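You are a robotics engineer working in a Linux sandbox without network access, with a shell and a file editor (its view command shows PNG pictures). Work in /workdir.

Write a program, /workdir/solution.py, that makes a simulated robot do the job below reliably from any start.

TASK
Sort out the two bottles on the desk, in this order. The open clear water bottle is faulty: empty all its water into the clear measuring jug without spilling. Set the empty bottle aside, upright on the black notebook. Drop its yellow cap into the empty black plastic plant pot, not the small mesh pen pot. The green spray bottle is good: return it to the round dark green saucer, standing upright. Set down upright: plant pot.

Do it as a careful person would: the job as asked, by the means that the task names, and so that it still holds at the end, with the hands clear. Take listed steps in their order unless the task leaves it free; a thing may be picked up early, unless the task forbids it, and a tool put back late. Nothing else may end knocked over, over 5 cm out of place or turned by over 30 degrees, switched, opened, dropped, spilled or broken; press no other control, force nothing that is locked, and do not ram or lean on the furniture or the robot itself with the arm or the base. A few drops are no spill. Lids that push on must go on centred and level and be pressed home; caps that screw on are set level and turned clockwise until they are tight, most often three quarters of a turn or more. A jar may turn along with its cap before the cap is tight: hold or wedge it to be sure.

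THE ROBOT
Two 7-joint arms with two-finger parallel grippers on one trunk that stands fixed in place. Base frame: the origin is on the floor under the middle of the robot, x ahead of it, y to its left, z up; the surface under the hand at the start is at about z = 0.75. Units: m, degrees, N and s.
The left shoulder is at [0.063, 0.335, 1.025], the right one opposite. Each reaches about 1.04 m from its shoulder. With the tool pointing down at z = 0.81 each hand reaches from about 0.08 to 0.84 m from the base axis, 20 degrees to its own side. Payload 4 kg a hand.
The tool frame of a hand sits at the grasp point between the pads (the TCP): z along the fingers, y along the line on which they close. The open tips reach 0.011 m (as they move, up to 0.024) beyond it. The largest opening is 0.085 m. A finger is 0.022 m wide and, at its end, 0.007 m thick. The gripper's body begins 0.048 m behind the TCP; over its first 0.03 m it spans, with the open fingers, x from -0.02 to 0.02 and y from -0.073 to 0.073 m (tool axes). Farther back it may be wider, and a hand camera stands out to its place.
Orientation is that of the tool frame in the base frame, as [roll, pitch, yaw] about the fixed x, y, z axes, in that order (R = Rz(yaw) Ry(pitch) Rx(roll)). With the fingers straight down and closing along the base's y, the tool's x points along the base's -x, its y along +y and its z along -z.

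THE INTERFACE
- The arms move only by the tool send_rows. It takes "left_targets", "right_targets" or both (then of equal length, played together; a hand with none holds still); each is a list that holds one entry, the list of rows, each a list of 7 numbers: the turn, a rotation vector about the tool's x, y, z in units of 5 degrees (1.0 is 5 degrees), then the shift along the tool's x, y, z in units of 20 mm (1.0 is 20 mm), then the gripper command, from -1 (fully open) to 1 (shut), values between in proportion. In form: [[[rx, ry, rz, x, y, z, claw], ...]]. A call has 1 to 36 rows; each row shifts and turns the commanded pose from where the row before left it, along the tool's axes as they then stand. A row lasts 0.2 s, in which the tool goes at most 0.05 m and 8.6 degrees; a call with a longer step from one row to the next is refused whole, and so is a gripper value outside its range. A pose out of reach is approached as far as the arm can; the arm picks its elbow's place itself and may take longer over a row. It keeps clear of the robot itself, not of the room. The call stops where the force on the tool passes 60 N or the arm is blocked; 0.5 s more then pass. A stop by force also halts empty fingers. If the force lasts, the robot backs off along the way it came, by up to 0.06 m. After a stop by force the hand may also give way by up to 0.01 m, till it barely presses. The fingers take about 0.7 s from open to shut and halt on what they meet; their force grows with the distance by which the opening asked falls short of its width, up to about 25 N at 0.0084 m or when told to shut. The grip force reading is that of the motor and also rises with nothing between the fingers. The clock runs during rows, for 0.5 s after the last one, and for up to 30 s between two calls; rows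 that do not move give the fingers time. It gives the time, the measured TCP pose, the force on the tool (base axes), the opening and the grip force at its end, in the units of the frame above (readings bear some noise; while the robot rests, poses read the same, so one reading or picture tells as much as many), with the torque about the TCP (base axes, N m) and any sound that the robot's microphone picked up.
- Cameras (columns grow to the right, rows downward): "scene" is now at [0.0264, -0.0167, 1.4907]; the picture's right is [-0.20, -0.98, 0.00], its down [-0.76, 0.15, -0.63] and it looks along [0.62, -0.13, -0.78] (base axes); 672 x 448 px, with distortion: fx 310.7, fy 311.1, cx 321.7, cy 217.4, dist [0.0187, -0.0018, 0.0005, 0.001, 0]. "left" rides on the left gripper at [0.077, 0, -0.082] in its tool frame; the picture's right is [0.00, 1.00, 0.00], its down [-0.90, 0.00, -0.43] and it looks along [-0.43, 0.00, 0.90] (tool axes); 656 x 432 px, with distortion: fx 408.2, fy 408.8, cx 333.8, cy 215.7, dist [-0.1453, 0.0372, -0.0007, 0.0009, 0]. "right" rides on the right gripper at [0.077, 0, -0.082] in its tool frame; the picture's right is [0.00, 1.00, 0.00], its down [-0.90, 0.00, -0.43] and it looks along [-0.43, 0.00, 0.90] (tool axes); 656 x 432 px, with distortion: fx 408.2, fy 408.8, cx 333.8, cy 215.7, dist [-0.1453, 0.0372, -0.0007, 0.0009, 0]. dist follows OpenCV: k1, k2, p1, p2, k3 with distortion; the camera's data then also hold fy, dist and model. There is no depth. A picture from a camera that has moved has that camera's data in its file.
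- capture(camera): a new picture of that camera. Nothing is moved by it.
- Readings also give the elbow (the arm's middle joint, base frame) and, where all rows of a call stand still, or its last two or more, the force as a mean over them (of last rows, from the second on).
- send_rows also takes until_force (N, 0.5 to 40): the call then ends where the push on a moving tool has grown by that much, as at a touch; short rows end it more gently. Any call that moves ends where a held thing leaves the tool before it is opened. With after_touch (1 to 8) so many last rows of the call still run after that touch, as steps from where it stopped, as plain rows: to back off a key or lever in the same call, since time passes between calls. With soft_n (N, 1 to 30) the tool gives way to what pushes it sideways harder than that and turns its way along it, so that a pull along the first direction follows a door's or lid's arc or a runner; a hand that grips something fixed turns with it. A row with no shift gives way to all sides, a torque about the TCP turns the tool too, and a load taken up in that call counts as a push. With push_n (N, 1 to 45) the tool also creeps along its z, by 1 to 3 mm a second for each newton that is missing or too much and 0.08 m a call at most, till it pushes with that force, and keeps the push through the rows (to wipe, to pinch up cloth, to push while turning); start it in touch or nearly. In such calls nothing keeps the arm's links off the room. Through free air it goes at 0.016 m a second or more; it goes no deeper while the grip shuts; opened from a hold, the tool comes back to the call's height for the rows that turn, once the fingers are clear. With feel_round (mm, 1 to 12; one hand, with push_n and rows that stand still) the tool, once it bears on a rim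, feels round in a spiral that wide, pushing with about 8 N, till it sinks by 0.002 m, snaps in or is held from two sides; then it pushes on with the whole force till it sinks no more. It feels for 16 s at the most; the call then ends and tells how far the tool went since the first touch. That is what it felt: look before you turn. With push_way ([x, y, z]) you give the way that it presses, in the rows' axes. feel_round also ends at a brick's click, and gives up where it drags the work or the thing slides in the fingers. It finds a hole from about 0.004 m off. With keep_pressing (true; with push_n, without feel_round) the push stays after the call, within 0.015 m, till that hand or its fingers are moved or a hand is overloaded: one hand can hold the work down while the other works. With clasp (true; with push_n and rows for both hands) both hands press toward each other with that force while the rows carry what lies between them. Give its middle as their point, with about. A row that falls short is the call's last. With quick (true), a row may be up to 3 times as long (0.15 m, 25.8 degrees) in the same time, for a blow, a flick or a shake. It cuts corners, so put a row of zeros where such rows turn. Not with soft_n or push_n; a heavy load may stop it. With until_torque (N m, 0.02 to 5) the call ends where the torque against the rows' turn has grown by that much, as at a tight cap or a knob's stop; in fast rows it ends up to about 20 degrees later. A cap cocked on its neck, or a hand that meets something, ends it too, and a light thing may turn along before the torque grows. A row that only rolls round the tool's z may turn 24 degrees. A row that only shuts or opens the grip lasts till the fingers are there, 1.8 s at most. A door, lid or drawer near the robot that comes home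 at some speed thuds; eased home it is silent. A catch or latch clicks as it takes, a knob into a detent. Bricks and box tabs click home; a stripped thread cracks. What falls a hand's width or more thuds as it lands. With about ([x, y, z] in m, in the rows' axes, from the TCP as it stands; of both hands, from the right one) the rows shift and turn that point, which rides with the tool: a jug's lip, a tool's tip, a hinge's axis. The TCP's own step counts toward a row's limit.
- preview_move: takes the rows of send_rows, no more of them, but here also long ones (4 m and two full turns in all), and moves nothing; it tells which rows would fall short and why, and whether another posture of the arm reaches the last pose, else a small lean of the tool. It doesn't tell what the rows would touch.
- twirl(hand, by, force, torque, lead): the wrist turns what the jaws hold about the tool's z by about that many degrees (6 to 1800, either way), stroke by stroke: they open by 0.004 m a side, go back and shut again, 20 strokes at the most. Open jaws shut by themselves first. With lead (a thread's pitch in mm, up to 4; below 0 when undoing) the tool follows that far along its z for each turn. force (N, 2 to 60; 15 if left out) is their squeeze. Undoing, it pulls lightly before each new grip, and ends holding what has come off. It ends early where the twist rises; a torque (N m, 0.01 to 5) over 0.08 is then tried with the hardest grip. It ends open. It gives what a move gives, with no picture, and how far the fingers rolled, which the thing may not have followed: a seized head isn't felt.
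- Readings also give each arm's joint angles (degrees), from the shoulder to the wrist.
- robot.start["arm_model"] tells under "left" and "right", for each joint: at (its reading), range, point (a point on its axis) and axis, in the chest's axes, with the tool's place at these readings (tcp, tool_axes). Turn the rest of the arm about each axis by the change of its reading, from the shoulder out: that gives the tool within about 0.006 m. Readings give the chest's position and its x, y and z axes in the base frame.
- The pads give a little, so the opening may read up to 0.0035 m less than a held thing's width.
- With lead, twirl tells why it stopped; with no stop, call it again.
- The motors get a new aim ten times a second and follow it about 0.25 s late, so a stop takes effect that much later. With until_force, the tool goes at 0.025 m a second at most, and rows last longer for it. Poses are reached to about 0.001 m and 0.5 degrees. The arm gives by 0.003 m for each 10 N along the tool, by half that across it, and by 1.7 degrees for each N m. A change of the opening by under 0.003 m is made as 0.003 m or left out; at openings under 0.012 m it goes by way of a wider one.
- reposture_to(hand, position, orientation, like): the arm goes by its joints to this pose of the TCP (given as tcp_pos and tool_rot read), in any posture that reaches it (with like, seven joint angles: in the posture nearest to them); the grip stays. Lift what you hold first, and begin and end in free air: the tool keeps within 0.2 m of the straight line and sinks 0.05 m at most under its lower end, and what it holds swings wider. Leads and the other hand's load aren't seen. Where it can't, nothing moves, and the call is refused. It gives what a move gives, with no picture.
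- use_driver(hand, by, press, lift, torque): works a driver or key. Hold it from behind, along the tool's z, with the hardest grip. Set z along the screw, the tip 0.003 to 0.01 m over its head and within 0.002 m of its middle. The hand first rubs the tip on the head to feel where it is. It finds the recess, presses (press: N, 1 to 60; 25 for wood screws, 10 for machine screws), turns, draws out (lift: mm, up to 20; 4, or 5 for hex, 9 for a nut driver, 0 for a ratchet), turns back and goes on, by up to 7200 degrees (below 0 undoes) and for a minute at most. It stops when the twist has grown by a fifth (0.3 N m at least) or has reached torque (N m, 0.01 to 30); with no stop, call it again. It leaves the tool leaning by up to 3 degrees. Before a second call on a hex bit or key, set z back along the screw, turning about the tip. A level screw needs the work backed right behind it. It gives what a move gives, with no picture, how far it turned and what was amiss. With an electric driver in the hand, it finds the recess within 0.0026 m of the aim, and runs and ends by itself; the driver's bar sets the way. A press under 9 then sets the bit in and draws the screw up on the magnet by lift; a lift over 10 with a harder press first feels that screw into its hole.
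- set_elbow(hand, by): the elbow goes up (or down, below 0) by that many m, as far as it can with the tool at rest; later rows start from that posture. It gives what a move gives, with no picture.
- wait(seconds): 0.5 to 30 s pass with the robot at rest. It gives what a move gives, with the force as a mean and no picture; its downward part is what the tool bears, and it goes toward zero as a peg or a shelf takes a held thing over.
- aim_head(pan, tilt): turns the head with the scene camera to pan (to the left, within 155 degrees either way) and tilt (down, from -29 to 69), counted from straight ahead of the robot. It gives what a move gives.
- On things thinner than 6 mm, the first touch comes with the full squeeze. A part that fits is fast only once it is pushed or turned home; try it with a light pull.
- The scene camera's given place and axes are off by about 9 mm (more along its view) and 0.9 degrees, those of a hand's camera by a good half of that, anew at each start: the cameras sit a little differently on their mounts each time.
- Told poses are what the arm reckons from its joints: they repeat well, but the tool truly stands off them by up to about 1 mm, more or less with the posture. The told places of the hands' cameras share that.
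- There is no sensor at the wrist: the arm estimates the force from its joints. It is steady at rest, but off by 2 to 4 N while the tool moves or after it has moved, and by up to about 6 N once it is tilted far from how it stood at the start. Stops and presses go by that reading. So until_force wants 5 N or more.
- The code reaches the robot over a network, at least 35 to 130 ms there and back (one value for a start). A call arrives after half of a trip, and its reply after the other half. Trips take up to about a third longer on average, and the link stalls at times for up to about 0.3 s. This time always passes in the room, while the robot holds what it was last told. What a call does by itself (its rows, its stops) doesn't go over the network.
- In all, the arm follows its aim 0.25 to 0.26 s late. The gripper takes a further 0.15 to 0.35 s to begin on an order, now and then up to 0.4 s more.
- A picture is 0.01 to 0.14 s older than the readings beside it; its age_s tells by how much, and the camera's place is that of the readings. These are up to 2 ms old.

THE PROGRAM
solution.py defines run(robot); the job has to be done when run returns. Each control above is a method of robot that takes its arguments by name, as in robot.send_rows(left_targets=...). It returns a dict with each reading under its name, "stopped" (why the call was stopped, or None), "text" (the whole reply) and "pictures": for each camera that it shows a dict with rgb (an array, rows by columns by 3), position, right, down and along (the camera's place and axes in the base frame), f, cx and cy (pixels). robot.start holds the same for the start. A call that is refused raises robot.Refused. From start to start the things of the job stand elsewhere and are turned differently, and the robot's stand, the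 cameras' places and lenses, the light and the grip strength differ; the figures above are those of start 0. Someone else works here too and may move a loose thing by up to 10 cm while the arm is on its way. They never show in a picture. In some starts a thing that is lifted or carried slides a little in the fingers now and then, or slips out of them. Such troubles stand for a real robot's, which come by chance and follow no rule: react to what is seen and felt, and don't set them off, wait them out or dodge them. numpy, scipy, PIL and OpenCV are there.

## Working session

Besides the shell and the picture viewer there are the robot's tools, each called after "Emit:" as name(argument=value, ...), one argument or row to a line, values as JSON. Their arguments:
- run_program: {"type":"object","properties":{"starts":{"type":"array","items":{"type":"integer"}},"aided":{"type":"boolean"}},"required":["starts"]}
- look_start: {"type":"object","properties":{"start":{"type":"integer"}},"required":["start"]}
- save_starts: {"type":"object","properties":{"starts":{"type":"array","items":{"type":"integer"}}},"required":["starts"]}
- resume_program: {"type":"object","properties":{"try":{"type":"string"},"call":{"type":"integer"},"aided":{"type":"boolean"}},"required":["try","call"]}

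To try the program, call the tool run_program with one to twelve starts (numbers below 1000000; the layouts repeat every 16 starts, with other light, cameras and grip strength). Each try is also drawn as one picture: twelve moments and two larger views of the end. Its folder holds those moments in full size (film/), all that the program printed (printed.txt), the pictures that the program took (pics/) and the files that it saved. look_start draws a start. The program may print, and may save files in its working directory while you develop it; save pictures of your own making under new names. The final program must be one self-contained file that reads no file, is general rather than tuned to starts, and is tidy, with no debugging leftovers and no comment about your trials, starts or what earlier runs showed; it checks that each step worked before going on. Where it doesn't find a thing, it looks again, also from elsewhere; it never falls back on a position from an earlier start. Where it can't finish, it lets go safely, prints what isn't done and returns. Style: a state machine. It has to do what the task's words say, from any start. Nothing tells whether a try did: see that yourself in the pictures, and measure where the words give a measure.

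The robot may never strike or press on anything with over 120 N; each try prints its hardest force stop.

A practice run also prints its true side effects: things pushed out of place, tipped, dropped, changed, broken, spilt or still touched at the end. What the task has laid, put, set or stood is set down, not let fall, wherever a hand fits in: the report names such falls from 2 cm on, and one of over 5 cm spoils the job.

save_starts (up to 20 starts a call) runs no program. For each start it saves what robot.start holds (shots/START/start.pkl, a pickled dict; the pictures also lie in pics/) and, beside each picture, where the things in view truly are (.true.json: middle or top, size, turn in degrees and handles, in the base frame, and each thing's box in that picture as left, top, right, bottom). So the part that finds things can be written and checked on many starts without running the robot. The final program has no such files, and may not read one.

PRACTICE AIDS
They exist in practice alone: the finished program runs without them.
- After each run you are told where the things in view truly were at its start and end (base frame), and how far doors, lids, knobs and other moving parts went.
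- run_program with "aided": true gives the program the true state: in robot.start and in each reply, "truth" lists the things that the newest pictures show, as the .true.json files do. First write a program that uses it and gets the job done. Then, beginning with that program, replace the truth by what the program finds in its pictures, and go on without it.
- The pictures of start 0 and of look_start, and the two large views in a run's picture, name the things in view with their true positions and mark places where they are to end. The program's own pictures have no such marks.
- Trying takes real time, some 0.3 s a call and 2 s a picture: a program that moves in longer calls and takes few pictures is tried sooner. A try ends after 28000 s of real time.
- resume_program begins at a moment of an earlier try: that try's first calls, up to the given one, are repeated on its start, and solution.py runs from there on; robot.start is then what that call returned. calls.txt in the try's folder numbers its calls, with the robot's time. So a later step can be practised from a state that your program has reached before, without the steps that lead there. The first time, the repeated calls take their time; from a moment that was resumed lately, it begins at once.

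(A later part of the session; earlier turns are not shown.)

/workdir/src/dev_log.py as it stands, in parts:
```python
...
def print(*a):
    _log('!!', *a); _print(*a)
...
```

Emit:
run_program(
  starts=[112,113,114,115,116,117,118,119,120,121,122,123],
  aided=false,
)

```text
start 112: the program ran to its end; ended at 265 s after 154 calls; force stops 0; side effects: none; picture: runs/019_start112/film.png
truly, at the start (base frame, m): water bottle middle [0.576, -0.103, 0.856], turned 54.0 degrees; water jug middle [0.526, 0.12, 0.822], turned -134.0 degrees; song notebook middle [0.76, 0.28, 0.756], turned -10.0 degrees; lid middle [0.57, 0.47, 0.756], turned -90.0 degrees; plastic plant pot middle [0.554, 0.331, 0.81], turned 122.0 degrees; plant mister middle [0.643, -0.216, 0.862], turned 16.0 degrees; plant saucer middle [0.48, -0.55, 0.76], turned -94.0 degrees; plant mister trigger middle [0.613, -0.225, 0.93], turned to -0.0 degrees (shut 0.0, open 20.0)
truly, at the end (base frame, m): water bottle middle [0.764, 0.286, 0.869], turned 108.0 degrees; water jug middle [0.526, 0.12, 0.822], turned -134.0 degrees; song notebook middle [0.76, 0.28, 0.756], turned -10.0 degrees; lid middle [0.552, 0.329, 0.76], turned -114.0 degrees; plastic plant pot middle [0.554, 0.331, 0.81], turned 122.0 degrees; plant mister middle [0.472, -0.549, 0.867], turned 0.0 degrees; plant saucer middle [0.48, -0.55, 0.76], turned -94.0 degrees; plant mister trigger middle [0.442, -0.549, 0.935], turned to -0.0 degrees (shut 0.0, open 20.0)
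truly, parts that move: plant mister trigger turns from 0 (shut) to 20 (open) degrees: -0 at the start, -0 to -0 on the way, -0 at the end; f five piano key turns from 0 (shut) to 2 (open) degrees: -0 at the start, -0 to -0 on the way, -0 at the end; e five piano key turns from 0 (shut) to 2 (open) degrees: -0 at the start, -0 to -0 on the way, -0 at the end; d five piano key turns from 0 (shut) to 2 (open) degrees: -0 at the start, -0 to -0 on the way, -0 at the end; g five piano key turns from 0 (shut) to 2 (open) degrees: -0 at the start, -0 to -0 on the way, -0 at the end; a five piano key turns from 0 (shut) to 2 (open) degrees: -0 at the start, -0 to -0 on the way, -0 at the end; b five piano key turns from 0 (shut) to 2 (open) degrees: -0 at the start, -0 to -0 on the way, -0 at the end; c six piano key turns from 0 (shut) to 2 (open) degrees: -0 at the start, -0 to -0 on the way, -0 at the end

start 113: the program ran to its end; ended at 283 s after 161 calls; force stops 0; side effects: none; picture: runs/019_start113/film.png
truly, at the start (base frame, m): water bottle middle [0.554, -0.264, 0.856], turned -17.0 degrees; water jug middle [0.5, 0.084, 0.822], turned 83.0 degrees; song notebook middle [0.777, 0.307, 0.756], turned 26.0 degrees; lid middle [0.62, 0.47, 0.756], turned -90.0 degrees; plastic plant pot middle [0.553, 0.314, 0.81], turned -148.0 degrees; plant mister middle [0.808, -0.217, 0.862], turned -157.0 degrees; plant saucer middle [0.522, -0.545, 0.76], turned -101.0 degrees
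truly, at the end (base frame, m): water bottle middle [0.78, 0.316, 0.869], turned -7.0 degrees; water jug middle [0.5, 0.084, 0.822], turned 83.0 degrees; song notebook middle [0.777, 0.307, 0.756], turned 26.0 degrees; lid middle [0.553, 0.312, 0.76], turned -104.0 degrees; plastic plant pot middle [0.553, 0.314, 0.81], turned -148.0 degrees; plant mister middle [0.53, -0.539, 0.867], turned -164.0 degrees; plant saucer middle [0.522, -0.545, 0.76], turned -101.0 degrees; plant mister trigger middle [0.559, -0.531, 0.935], turned to -0.0 degrees (shut 0.0, open 20.0)
truly, parts that move: plant mister trigger turns from 0 (shut) to 20 (open) degrees: -0 at the start, -0 to -0 on the way, -0 at the end; g four piano key turns from 0 (shut) to 2 (open) degrees: -0 at the start, -0 to -0 on the way, -0 at the end; f four piano key turns from 0 (shut) to 2 (open) degrees: -0 at the start, -0 to -0 on the way, -0 at the end; a four piano key turns from 0 (shut) to 2 (open) degrees: -0 at the start, -0 to -0 on the way, -0 at the end; e four piano key turns from 0 (shut) to 2 (open) degrees: -0 at the start, -0 to -0 on the way, -0 at the end; b four piano key turns from 0 (shut) to 2 (open) degrees: -0 at the start, -0 to -0 on the way, -0 at the end; f three piano key turns from 0 (shut) to 2 (open) degrees: -0 at the start, -0 to -0 on the way, -0 at the end; g three piano key turns from 0 (shut) to 2 (open) degrees: -0 at the start, -0 to -0 on the way, -0 at the end

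start 114: the program ran to its end; ended at 270 s after 157 calls; force stops 0; side effects: none; picture: runs/019_start114/film.png
truly, at the start (base frame, m): water bottle middle [0.532, -0.213, 0.856], turned -56.0 degrees; water jug middle [0.512, 0.091, 0.822], turned -119.0 degrees; song notebook middle [0.758, 0.217, 0.756], turned -103.0 degrees; lid middle [0.62, 0.42, 0.756], turned -90.0 degrees; plastic plant pot middle [0.496, 0.329, 0.81], turned -128.0 degrees; plant mister middle [0.727, -0.414, 0.862], turned -141.0 degrees; plant saucer middle [0.522, -0.594, 0.76], turned -111.0 degrees
truly, at the end (base frame, m): water bottle middle [0.76, 0.217, 0.869], turned 45.0 degrees; water jug middle [0.512, 0.091, 0.822], turned -119.0 degrees; song notebook middle [0.758, 0.217, 0.756], turned -103.0 degrees; lid middle [0.496, 0.327, 0.76], turned -130.0 degrees; plastic plant pot middle [0.496, 0.329, 0.81], turned -128.0 degrees; plant mister middle [0.523, -0.589, 0.867], turned -150.0 degrees; plant saucer middle [0.522, -0.594, 0.76], turned -111.0 degrees; plant mister trigger middle [0.549, -0.573, 0.935], turned to -0.0 degrees (shut 0.0, open 20.0)
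truly, parts that move: plant mister trigger turns from 0 (shut) to 20 (open) degrees: -0 at the start, -0 to -0 on the way, -0 at the end; a three piano key turns from 0 (shut) to 2 (open) degrees: -0 at the start, -0 to -0 on the way, -0 at the end; b three piano key turns from 0 (shut) to 2 (open) degrees: -0 at the start, -0 to -0 on the way, -0 at the end; g three piano key turns from 0 (shut) to 2 (open) degrees: -0 at the start, -0 to -0 on the way, -0 at the end; c four piano key turns from 0 (shut) to 2 (open) degrees: -0 at the start, -0 to -0 on the way, -0 at the end; f three piano key turns from 0 (shut) to 2 (open) degrees: -0 at the start, -0 to -0 on the way, -0 at the end; d four piano key turns from 0 (shut) to 2 (open) degrees: -0 at the start, -0 to -0 on the way, -0 at the end; e three piano key turns from 0 (shut) to 2 (open) degrees: -0 at the start, -0 to -0 on the way, -0 at the end

start 115: the program ran to its end; ended at 322 s after 170 calls; force stops 0; side effects: none; picture: runs/019_start115/film.png
truly, at the start (base frame, m): water bottle middle [0.659, -0.204, 0.856], turned -64.0 degrees; water jug middle [0.595, -0.038, 0.822], turned -5.0 degrees; song notebook middle [0.824, 0.277, 0.756], turned 68.0 degrees; lid middle [0.67, 0.42, 0.756], turned -90.0 degrees; plastic plant pot middle [0.544, 0.293, 0.81], turned 16.0 degrees; plant mister middle [0.764, -0.29, 0.862], turned 57.0 degrees; plant saucer middle [0.562, -0.444, 0.76], turned -179.0 degrees
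truly, at the end (base frame, m): water bottle middle [0.825, 0.287, 0.869], turned -44.0 degrees; water jug middle [0.595, -0.038, 0.822], turned -5.0 degrees; song notebook middle [0.824, 0.277, 0.756], turned 68.0 degrees; lid middle [0.545, 0.292, 0.76], turned -131.0 degrees; plastic plant pot middle [0.544, 0.293, 0.81], turned 16.0 degrees; plant mister middle [0.558, -0.45, 0.867], turned 60.0 degrees; plant saucer middle [0.562, -0.444, 0.76], turned -179.0 degrees; plant mister trigger middle [0.543, -0.477, 0.935], turned to -0.0 degrees (shut 0.0, open 20.0)
truly, parts that move: plant mister trigger turns from 0 (shut) to 20 (open) degrees: -0 at the start, -0 to -0 on the way, -0 at the end; b three piano key turns from 0 (shut) to 2 (open) degrees: -0 at the start, -0 to -0 on the way, -0 at the end; c four piano key turns from 0 (shut) to 2 (open) degrees: -0 at the start, -0 to -0 on the way, -0 at the end; a three piano key turns from 0 (shut) to 2 (open) degrees: -0 at the start, -0 to -0 on the way, -0 at the end; d four piano key turns from 0 (shut) to 2 (open) degrees: -0 at the start, -0 to -0 on the way, -0 at the end; g three piano key turns from 0 (shut) to 2 (open) degrees: -0 at the start, -0 to -0 on the way, -0 at the end; e four piano key turns from 0 (shut) to 2 (open) degrees: -0 at the start, -0 to -0 on the way, -0 at the end; f four piano key turns from 0 (shut) to 2 (open) degrees: -0 at the start, -0 to -0 on the way, -0 at the end

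start 116: the program ran to its end; ended at 307 s after 184 calls; force stops 0; side effects: none; picture: runs/019_start116/film.png
truly, at the start (base frame, m): water bottle middle [0.457, -0.07, 0.856], turned -90.0 degrees; water jug middle [0.573, 0.068, 0.822], turned -2.0 degrees; song notebook middle [0.784, 0.233, 0.756], turned 168.0 degrees; lid middle [0.62, 0.42, 0.756], turned -90.0 degrees; plastic plant pot middle [0.513, 0.241, 0.81], turned 20.0 degrees; plant mister middle [0.765, -0.254, 0.862], turned -176.0 degrees; plant saucer middle [0.507, -0.336, 0.76], turned -4.0 degrees
truly, at the end (base frame, m): water bottle middle [0.781, 0.243, 0.869], turned -96.0 degrees; water jug middle [0.573, 0.068, 0.822], turned -2.0 degrees; song notebook middle [0.784, 0.233, 0.756], turned 168.0 degrees; lid middle [0.516, 0.239, 0.76], turned -126.0 degrees; plastic plant pot middle [0.513, 0.241, 0.81], turned 20.0 degrees; plant mister middle [0.511, -0.334, 0.867], turned 180.0 degrees; plant saucer middle [0.507, -0.336, 0.76], turned -4.0 degrees; plant mister trigger middle [0.542, -0.334, 0.935], turned to -0.0 degrees (shut 0.0, open 20.0)
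truly, parts that move: plant mister trigger turns from 0 (shut) to 20 (open) degrees: -0 at the start, -0 to -0 on the way, -0 at the end; g three piano key turns from 0 (shut) to 2 (open) degrees: -0 at the start, -0 to -0 on the way, -0 at the end; a three piano key turns from 0 (shut) to 2 (open) degrees: -0 at the start, -0 to -0 on the way, -0 at the end; f three piano key turns from 0 (shut) to 2 (open) degrees: -0 at the start, -0 to -0 on the way, -0 at the end; b three piano key turns from 0 (shut) to 2 (open) degrees: -0 at the start, -0 to -0 on the way, -0 at the end; e three piano key turns from 0 (shut) to 2 (open) degrees: -0 at the start, -0 to -0 on the way, -0 at the end; c four piano key turns from 0 (shut) to 2 (open) degrees: -0 at the start, -0 to -0 on the way, -0 at the end; d three piano key turns from 0 (shut) to 2 (open) degrees: -0 at the start, -0 to -0 on the way, -0 at the end
stand_sprayer: the right hand was stopped: stopped in row 11 (right hand): the held thing left the tool; the commanded pose is now the measured one

start 117: the program ran to its end; ended at 263 s after 152 calls; force stops 0; side effects: none; picture: runs/019_start117/film.png
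truly, at the start (base frame, m): water bottle middle [0.569, -0.227, 0.856], turned 141.0 degrees; water jug middle [0.493, 0.09, 0.822], turned -60.0 degrees; song notebook middle [0.714, 0.303, 0.756], turned -5.0 degrees; lid middle [0.57, 0.47, 0.756], turned -90.0 degrees; plastic plant pot middle [0.469, 0.356, 0.81], turned 108.0 degrees; plant mister middle [0.664, -0.346, 0.862], turned 35.0 degrees; plant saucer middle [0.499, -0.57, 0.76], turned 110.0 degrees; plant mister trigger middle [0.639, -0.364, 0.93], turned to -0.0 degrees (shut 0.0, open 20.0)
truly, at the end (base frame, m): water bottle middle [0.723, 0.304, 0.869], turned 105.0 degrees; water jug middle [0.493, 0.09, 0.822], turned -60.0 degrees; song notebook middle [0.714, 0.303, 0.756], turned -5.0 degrees; lid middle [0.469, 0.353, 0.76], turned -126.0 degrees; plastic plant pot middle [0.469, 0.356, 0.81], turned 108.0 degrees; plant mister middle [0.489, -0.572, 0.867], turned 29.0 degrees; plant saucer middle [0.499, -0.57, 0.76], turned 110.0 degrees; plant mister trigger middle [0.463, -0.587, 0.935], turned to -0.0 degrees (shut 0.0, open 20.0); computer mouse middle [0.75, 0.5, 0.769], turned -82.0 degrees
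truly, parts that move: plant mister trigger turns from 0 (shut) to 20 (open) degrees: -0 at the start, -0 to -0 on the way, -0 at the end; g three piano key turns from 0 (shut) to 2 (open) degrees: -0 at the start, -0 to -0 on the way, -0 at the end; a three piano key turns from 0 (shut) to 2 (open) degrees: -0 at the start, -0 to -0 on the way, -0 at the end; f three piano key turns from 0 (shut) to 2 (open) degrees: -0 at the start, -0 to -0 on the way, -0 at the end; b three piano key turns from 0 (shut) to 2 (open) degrees: -0 at the start, -0 to -0 on the way, -0 at the end; e three piano key turns from 0 (shut) to 2 (open) degrees: -0 at the start, -0 to -0 on the way, -0 at the end; c four piano key turns from 0 (shut) to 2 (open) degrees: -0 at the start, -0 to -0 on the way, -0 at the end; f five piano key turns from 0 (shut) to 2 (open) degrees: -0 at the start, -0 to -0 on the way, -0 at the end

start 118: the program ran to its end; ended at 306 s after 164 calls; force stops 0; side effects: none; picture: runs/019_start118/film.png
truly, at the start (base frame, m): water bottle middle [0.598, -0.265, 0.856], turned 83.0 degrees; water jug middle [0.555, 0.136, 0.822], turned 109.0 degrees; song notebook middle [0.86, 0.28, 0.756], turned -10.0 degrees; lid middle [0.67, 0.47, 0.756], turned -90.0 degrees; plastic plant pot middle [0.54, 0.393, 0.81], turned -111.0 degrees; plant mister middle [0.752, -0.295, 0.862], turned 0.0 degrees; plant saucer middle [0.622, -0.476, 0.76], turned 106.0 degrees
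truly, at the end (base frame, m): water bottle middle [0.863, 0.289, 0.869], turned 134.0 degrees; water jug middle [0.555, 0.136, 0.822], turned 109.0 degrees; song notebook middle [0.86, 0.28, 0.756], turned -10.0 degrees; lid middle [0.539, 0.393, 0.76], turned -132.0 degrees; plastic plant pot middle [0.54, 0.393, 0.81], turned -111.0 degrees; plant mister middle [0.603, -0.473, 0.867], turned 0.0 degrees; plant saucer middle [0.622, -0.476, 0.76], turned 106.0 degrees; plant mister trigger middle [0.572, -0.473, 0.935], turned to -0.0 degrees (shut 0.0, open 20.0)
truly, parts that move: plant mister trigger turns from 0 (shut) to 20 (open) degrees: -0 at the start, -0 to -0 on the way, -0 at the end; g three piano key turns from 0 (shut) to 2 (open) degrees: -0 at the start, -0 to -0 on the way, -0 at the end; a three piano key turns from 0 (shut) to 2 (open) degrees: -0 at the start, -0 to -0 on the way, -0 at the end; f three piano key turns from 0 (shut) to 2 (open) degrees: -0 at the start, -0 to -0 on the way, -0 at the end; b three piano key turns from 0 (shut) to 2 (open) degrees: -0 at the start, -0 to -0 on the way, -0 at the end; e three piano key turns from 0 (shut) to 2 (open) degrees: -0 at the start, -0 to -0 on the way, -0 at the end; c four piano key turns from 0 (shut) to 2 (open) degrees: -0 at the start, -0 to -0 on the way, -0 at the end; d three piano key turns from 0 (shut) to 2 (open) degrees: -0 at the start, -0 to -0 on the way, -0 at the end

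start 119: the program ran to its end; ended at 340 s after 199 calls; force stops 0; side effects: none; picture: runs/019_start119/film.png
truly, at the start (base frame, m): water bottle middle [0.45, -0.033, 0.856], turned 114.0 degrees; water jug middle [0.503, 0.143, 0.822], turned -127.0 degrees; song notebook middle [0.732, 0.291, 0.756], turned -95.0 degrees; lid middle [0.57, 0.42, 0.756], turned -90.0 degrees; plastic plant pot middle [0.445, 0.331, 0.81], turned 93.0 degrees; plant mister middle [0.792, -0.315, 0.862], turned -24.0 degrees; plant saucer middle [0.478, -0.375, 0.76], turned -136.0 degrees
truly, at the end (base frame, m): water bottle middle [0.729, 0.279, 0.869], turned 150.0 degrees; water jug middle [0.503, 0.143, 0.822], turned -127.0 degrees; song notebook middle [0.732, 0.291, 0.756], turned -95.0 degrees; lid middle [0.449, 0.332, 0.76], turned -75.0 degrees; plastic plant pot middle [0.445, 0.331, 0.81], turned 93.0 degrees; plant mister middle [0.474, -0.368, 0.867], turned -60.0 degrees; plant saucer middle [0.478, -0.375, 0.76], turned -136.0 degrees; plant mister trigger middle [0.458, -0.341, 0.935], turned to -0.0 degrees (shut 0.0, open 20.0)
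truly, parts that move: plant mister trigger turns from 0 (shut) to 20 (open) degrees: -0 at the start, -0 to -0 on the way, -0 at the end; b two piano key turns from 0 (shut) to 2 (open) degrees: -0 at the start, -0 to -0 on the way, -0 at the end; a two piano key turns from 0 (shut) to 2 (open) degrees: -0 at the start, -0 to -0 on the way, -0 at the end; c three piano key turns from 0 (shut) to 2 (open) degrees: -0 at the start, -0 to -0 on the way, -0 at the end; g two piano key turns from 0 (shut) to 2 (open) degrees: -0 at the start, -0 to -0 on the way, -0 at the end; d three piano key turns from 0 (shut) to 2 (open) degrees: -0 at the start, -0 to -0 on the way, -0 at the end; f two piano key turns from 0 (shut) to 2 (open) degrees: -0 at the start, -0 to -0 on the way, -0 at the end; e three piano key turns from 0 (shut) to 2 (open) degrees: -0 at the start, -0 to -0 on the way, -0 at the end
take_cap: the left hand was stopped: stopped in row 8 (left hand): the held thing left the tool; the commanded pose is now the measured one

start 120: the program ran to its end; ended at 254 s after 154 calls; force stops 0; side effects: none; picture: runs/019_start120/film.png
truly, at the start (base frame, m): water bottle middle [0.557, -0.32, 0.856], turned 31.0 degrees; water jug middle [0.527, 0.016, 0.822], turned 174.0 degrees; song notebook middle [0.779, 0.199, 0.756], turned -90.0 degrees; lid middle [0.62, 0.42, 0.756], turned -90.0 degrees; plastic plant pot middle [0.566, 0.257, 0.81], turned 82.0 degrees; plant mister middle [0.866, -0.347, 0.862], turned 80.0 degrees; plant saucer middle [0.51, -0.603, 0.76], turned 101.0 degrees
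truly, at the end (base frame, m): water bottle middle [0.78, 0.2, 0.869], turned 32.0 degrees; water jug middle [0.527, 0.016, 0.822], turned 174.0 degrees; song notebook middle [0.779, 0.199, 0.756], turned -90.0 degrees; plastic plant pot middle [0.566, 0.257, 0.81], turned 82.0 degrees; plant mister middle [0.504, -0.609, 0.867], turned 60.0 degrees; plant saucer middle [0.51, -0.603, 0.76], turned 101.0 degrees; plant mister trigger middle [0.489, -0.636, 0.935], turned to -0.0 degrees (shut 0.0, open 20.0)
truly, parts that move: plant mister trigger turns from 0 (shut) to 20 (open) degrees: -0 at the start, -0 to -0 on the way, -0 at the end; a three piano key turns from 0 (shut) to 2 (open) degrees: -0 at the start, -0 to -0 on the way, -0 at the end; b three piano key turns from 0 (shut) to 2 (open) degrees: -0 at the start, -0 to -0 on the way, -0 at the end; g three piano key turns from 0 (shut) to 2 (open) degrees: -0 at the start, -0 to -0 on the way, -0 at the end; c four piano key turns from 0 (shut) to 2 (open) degrees: -0 at the start, -0 to -0 on the way, -0 at the end; d four piano key turns from 0 (shut) to 2 (open) degrees: -0 at the start, -0 to -0 on the way, -0 at the end; f three piano key turns from 0 (shut) to 2 (open) degrees: -0 at the start, -0 to -0 on the way, -0 at the end; e three piano key turns from 0 (shut) to 2 (open) degrees: -0 at the start, -0 to -0 on the way, -0 at the end

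start 121: the program ran to its end; ended at 337 s after 207 calls; force stops 0; side effects: none; picture: runs/019_start121/film.png
truly, at the start (base frame, m): water bottle middle [0.525, -0.321, 0.856], turned 135.0 degrees; water jug middle [0.579, 0.047, 0.822], turned 38.0 degrees; song notebook middle [0.86, 0.23, 0.756], turned -10.0 degrees; lid middle [0.67, 0.42, 0.756], turned -90.0 degrees; plastic plant pot middle [0.598, 0.239, 0.81], turned -104.0 degrees; plant mister middle [0.858, -0.328, 0.862], turned -173.0 degrees; plant saucer middle [0.591, -0.53, 0.76], turned -15.0 degrees
truly, at the end (base frame, m): water bottle middle [0.853, 0.242, 0.869], turned 165.0 degrees; water jug middle [0.579, 0.047, 0.822], turned 38.0 degrees; song notebook middle [0.86, 0.23, 0.756], turned -10.0 degrees; plastic plant pot middle [0.598, 0.239, 0.81], turned -104.0 degrees; plant mister middle [0.602, -0.533, 0.867], turned 165.0 degrees; plant saucer middle [0.591, -0.53, 0.76], turned -15.0 degrees; plant mister trigger middle [0.631, -0.541, 0.935], turned to -0.0 degrees (shut 0.0, open 20.0)
truly, parts that move: plant mister trigger turns from 0 (shut) to 20 (open) degrees: -0 at the start, -0 to -0 on the way, -0 at the end; g three piano key turns from 0 (shut) to 2 (open) degrees: -0 at the start, -0 to -0 on the way, -0 at the end; a three piano key turns from 0 (shut) to 2 (open) degrees: -0 at the start, -0 to -0 on the way, -0 at the end; f three piano key turns from 0 (shut) to 2 (open) degrees: -0 at the start, -0 to -0 on the way, -0 at the end; b three piano key turns from 0 (shut) to 2 (open) degrees: -0 at the start, -0 to -0 on the way, -0 at the end; e three piano key turns from 0 (shut) to 2 (open) degrees: -0 at the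 start, -0 to -0 on the way, -0 at the end; c four piano key turns from 0 (shut) to 2 (open) degrees: -0 at the start, -0 to -0 on the way, -0 at the end; d three piano key turns from 0 (shut) to 2 (open) degrees: -0 at the start, -0 to -0 on the way, -0 at the end
take_sprayer: the right hand was stopped: stopped in row 4 (right hand): the held thing left the tool; the commanded pose is now the measured one
stand_sprayer: the right hand was stopped: stopped in row 11 (right hand): the held thing left the tool; the commanded pose is now the measured one

start 122: the program ran to its end; ended at 266 s after 154 calls; force stops 0; side effects: none; picture: runs/019_start122/film.png
truly, at the start (base frame, m): water bottle middle [0.468, -0.079, 0.856], turned -139.0 degrees; water jug middle [0.517, 0.173, 0.822], turned 23.0 degrees; song notebook middle [0.76, 0.23, 0.756], turned -10.0 degrees; lid middle [0.57, 0.42, 0.756], turned -90.0 degrees; plastic plant pot middle [0.457, 0.4, 0.81], turned -78.0 degrees; plant mister middle [0.764, -0.423, 0.862], turned 84.0 degrees; plant saucer middle [0.478, -0.378, 0.76], turned -104.0 degrees
truly, at the end (base frame, m): water bottle middle [0.765, 0.236, 0.869], turned -64.0 degrees; water jug middle [0.517, 0.173, 0.822], turned 23.0 degrees; song notebook middle [0.76, 0.23, 0.756], turned -10.0 degrees; lid middle [0.467, 0.402, 0.76], turned -154.0 degrees; plastic plant pot middle [0.457, 0.4, 0.81], turned -78.0 degrees; plant mister middle [0.477, -0.378, 0.867], turned 75.0 degrees; plant saucer middle [0.478, -0.378, 0.76], turned -104.0 degrees; plant mister trigger middle [0.469, -0.408, 0.935], turned to -0.0 degrees (shut 0.0, open 20.0); tambourine middle [0.755, -0.591, 0.774],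 turned -90.0 degrees; computer mouse middle [0.75, 0.45, 0.769], turned -82.0 degrees
truly, parts that move: plant mister trigger turns from 0 (shut) to 20 (open) degrees: -0 at the start, -0 to -0 on the way, -0 at the end; b three piano key turns from 0 (shut) to 2 (open) degrees: -0 at the start, -0 to -0 on the way, -0 at the end; c four piano key turns from 0 (shut) to 2 (open) degrees: -0 at the start, -0 to -0 on the way, -0 at the end; d four piano key turns from 0 (shut) to 2 (open) degrees: -0 at the start, -0 to -0 on the way, -0 at the end; a three piano key turns from 0 (shut) to 2 (open) degrees: -0 at the start, -0 to -0 on the way, -0 at the end; g three piano key turns from 0 (shut) to 2 (open) degrees: -0 at the start, -0 to -0 on the way, -0 at the end; f three piano key turns from 0 (shut) to 2 (open) degrees: -0 at the start, -0 to -0 on the way, -0 at the end; e three piano key turns from 0 (shut) to 2 (open) degrees: -0 at the start, -0 to -0 on the way, -0 at the end

start 123: the program ran to its end; ended at 270 s after 162 calls; force stops 0; side effects: none; picture: runs/019_start123/film.png
truly, at the start (base frame, m): water bottle middle [0.703, -0.205, 0.856], turned 168.0 degrees; water jug middle [0.591, 0.076, 0.822], turned -150.0 degrees; song notebook middle [0.839, 0.303, 0.756], turned 96.0 degrees; lid middle [0.67, 0.47, 0.756], turned -90.0 degrees; plastic plant pot middle [0.568, 0.328, 0.81], turned 28.0 degrees; plant mister middle [0.884, -0.345, 0.862], turned 134.0 degrees; plant saucer middle [0.57, -0.394, 0.76], turned 74.0 degrees
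truly, at the end (base frame, m): water bottle middle [0.837, 0.313, 0.869], turned -142.0 degrees; water jug middle [0.591, 0.076, 0.822], turned -150.0 degrees; song notebook middle [0.839, 0.303, 0.756], turned 96.0 degrees; lid middle [0.568, 0.326, 0.76], turned -128.0 degrees; plastic plant pot middle [0.568, 0.328, 0.81], turned 28.0 degrees; plant mister middle [0.577, -0.407, 0.867], turned 105.0 degrees; plant saucer middle [0.57, -0.394, 0.76], turned 74.0 degrees; plant mister trigger middle [0.585, -0.437, 0.935], turned to -0.0 degrees (shut 0.0, open 20.0)
truly, parts that move: plant mister trigger turns from 0 (shut) to 20 (open) degrees: -0 at the start, -0 to -0 on the way, -0 at the end; g six piano key turns from 0 (shut) to 2 (open) degrees: -0 at the start, -0 to -0 on the way, -0 at the end; f six piano key turns from 0 (shut) to 2 (open) degrees: -0 at the start, -0 to -0 on the way, -0 at the end; a six piano key turns from 0 (shut) to 2 (open) degrees: -0 at the start, -0 to -0 on the way, -0 at the end; e six piano key turns from 0 (shut) to 2 (open) degrees: -0 at the start, -0 to -0 on the way, -0 at the end; d six piano key turns from 0 (shut) to 2 (open) degrees: -0 at the start, -0 to -0 on the way, -0 at the end; b six piano key turns from 0 (shut) to 2 (open) degrees: -0 at the start, -0 to -0 on the way, -0 at the end; g three piano key turns from 0 (shut) to 2 (open) degrees: -0 at the start, -0 to -0 on the way, -0 at the end
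```

```bash
cd /workdir && python3 tools/check.py 019 && python3 - <<'E'
import cv2,numpy as np
ims=[cv2.imread(f'view/check_{i}.jpg') for i in range(3)]
rows=[im[250*r:250*r+250] for im in ims for r in range(4)]
rows=[cv2.resize(np.hstack([r[:,:500],r[:,750:]]),None,fx=0.76,fy=0.76,interpolation=cv2.INTER_AREA) for r in rows]
cv2.imwrite('view/b.jpg',np.hstack([np.vstack(rows[:6]),np.vstack(rows[6:])]),[1,92])
E
for s in 115 118; do awk '{d=$2-p; p=$2; if (d>9) printf "%s ", $0 " (+" d ");"}' runs/019_start$s/calls.txt; echo; done
```

```text
12
8 35.8 s reposture_to (+26.3); 96 228.9 s reposture_to (+10); 136 275.7 s reposture_to (+9.8); 
8 32.6 s reposture_to (+23); 88 203.7 s reposture_to (+11.3); 127 248.2 s reposture_to (+9.8); 
```

View /workdir/view/b.jpg

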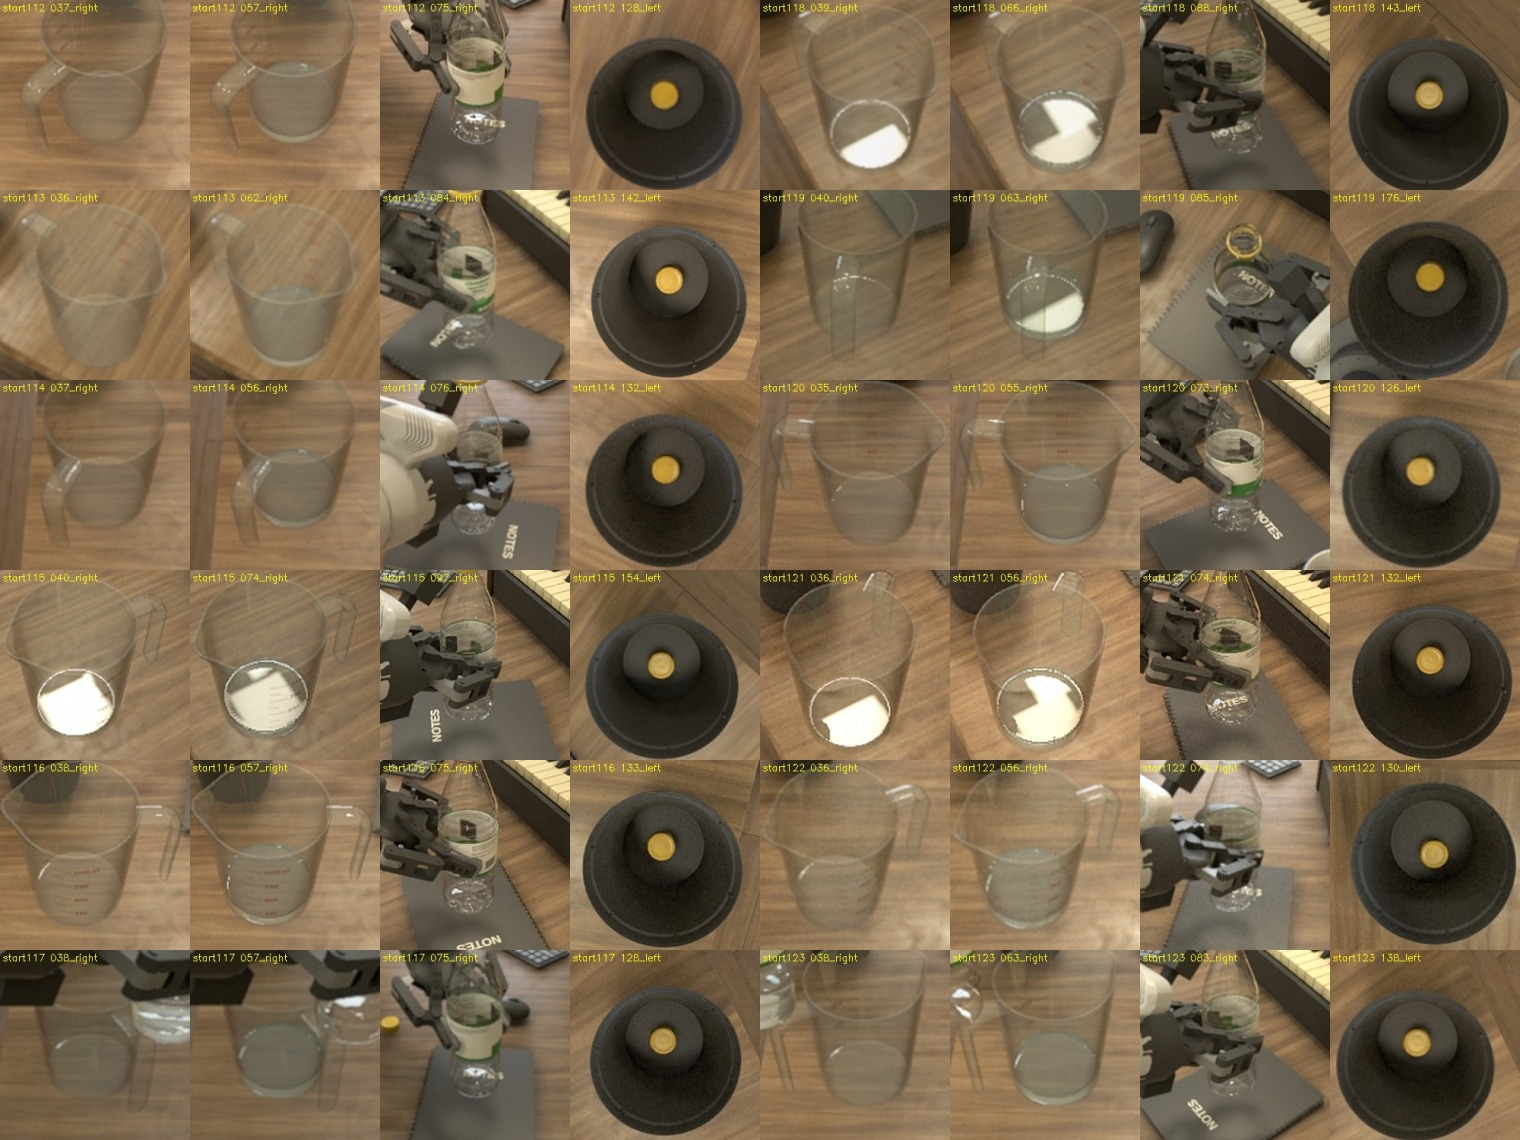

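View /workdir/runs/019_start121/film.png

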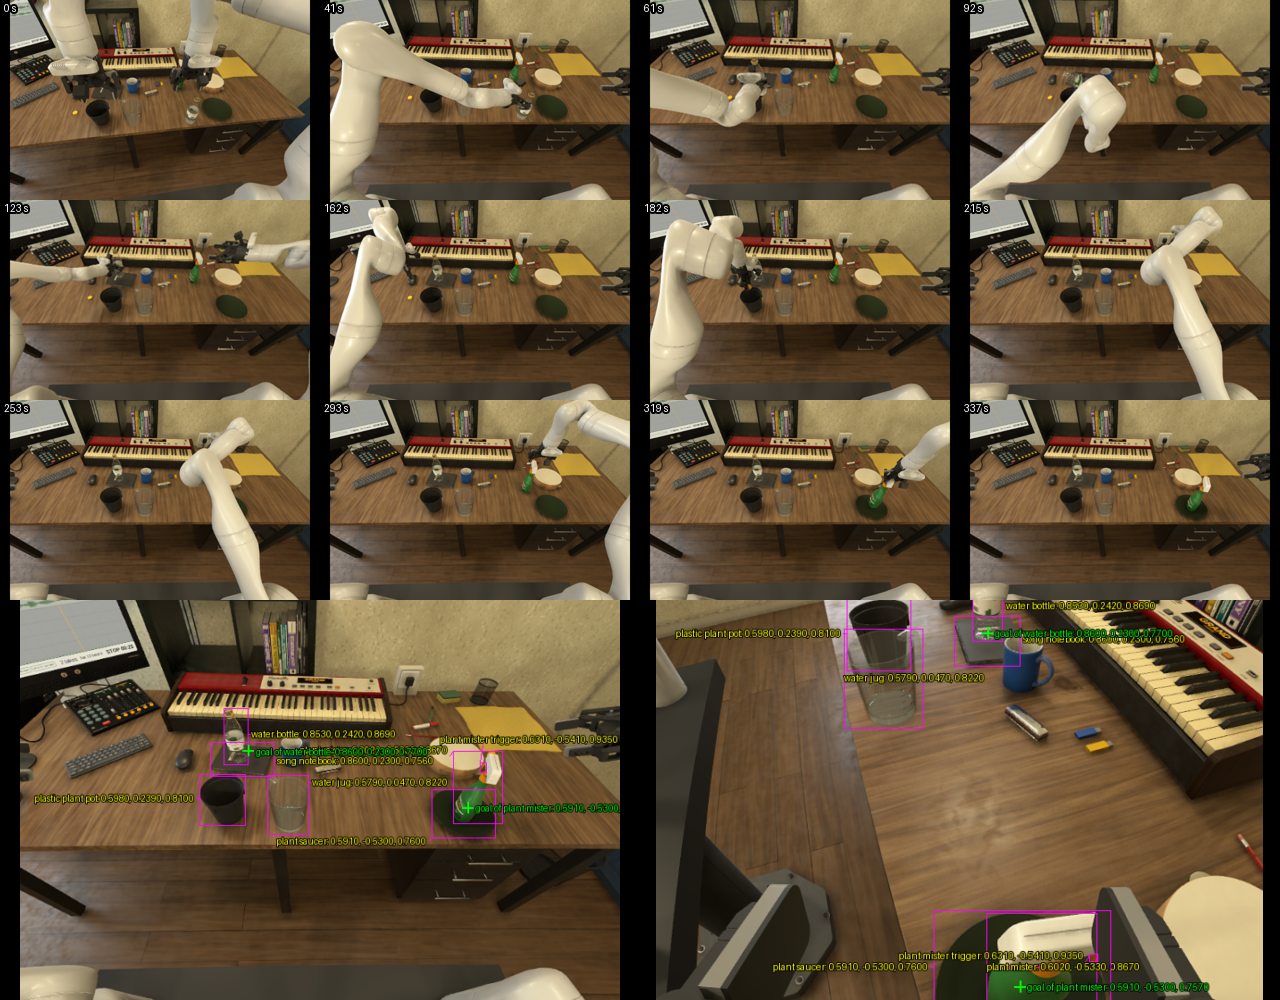

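```bash
cd /workdir && python3 - <<'E'
import cv2,glob,numpy as np
fs=sorted(glob.glob('runs/019_start121/pics/*_right.png'))
print(fs[1],fs[-1])
cv2.imwrite('view/b.jpg',np.hstack([cv2.imread(fs[1]),cv2.imread(fs[-1])]))
E
```

```text
runs/019_start121/pics/010_right.png runs/019_start121/pics/231_right.png
```

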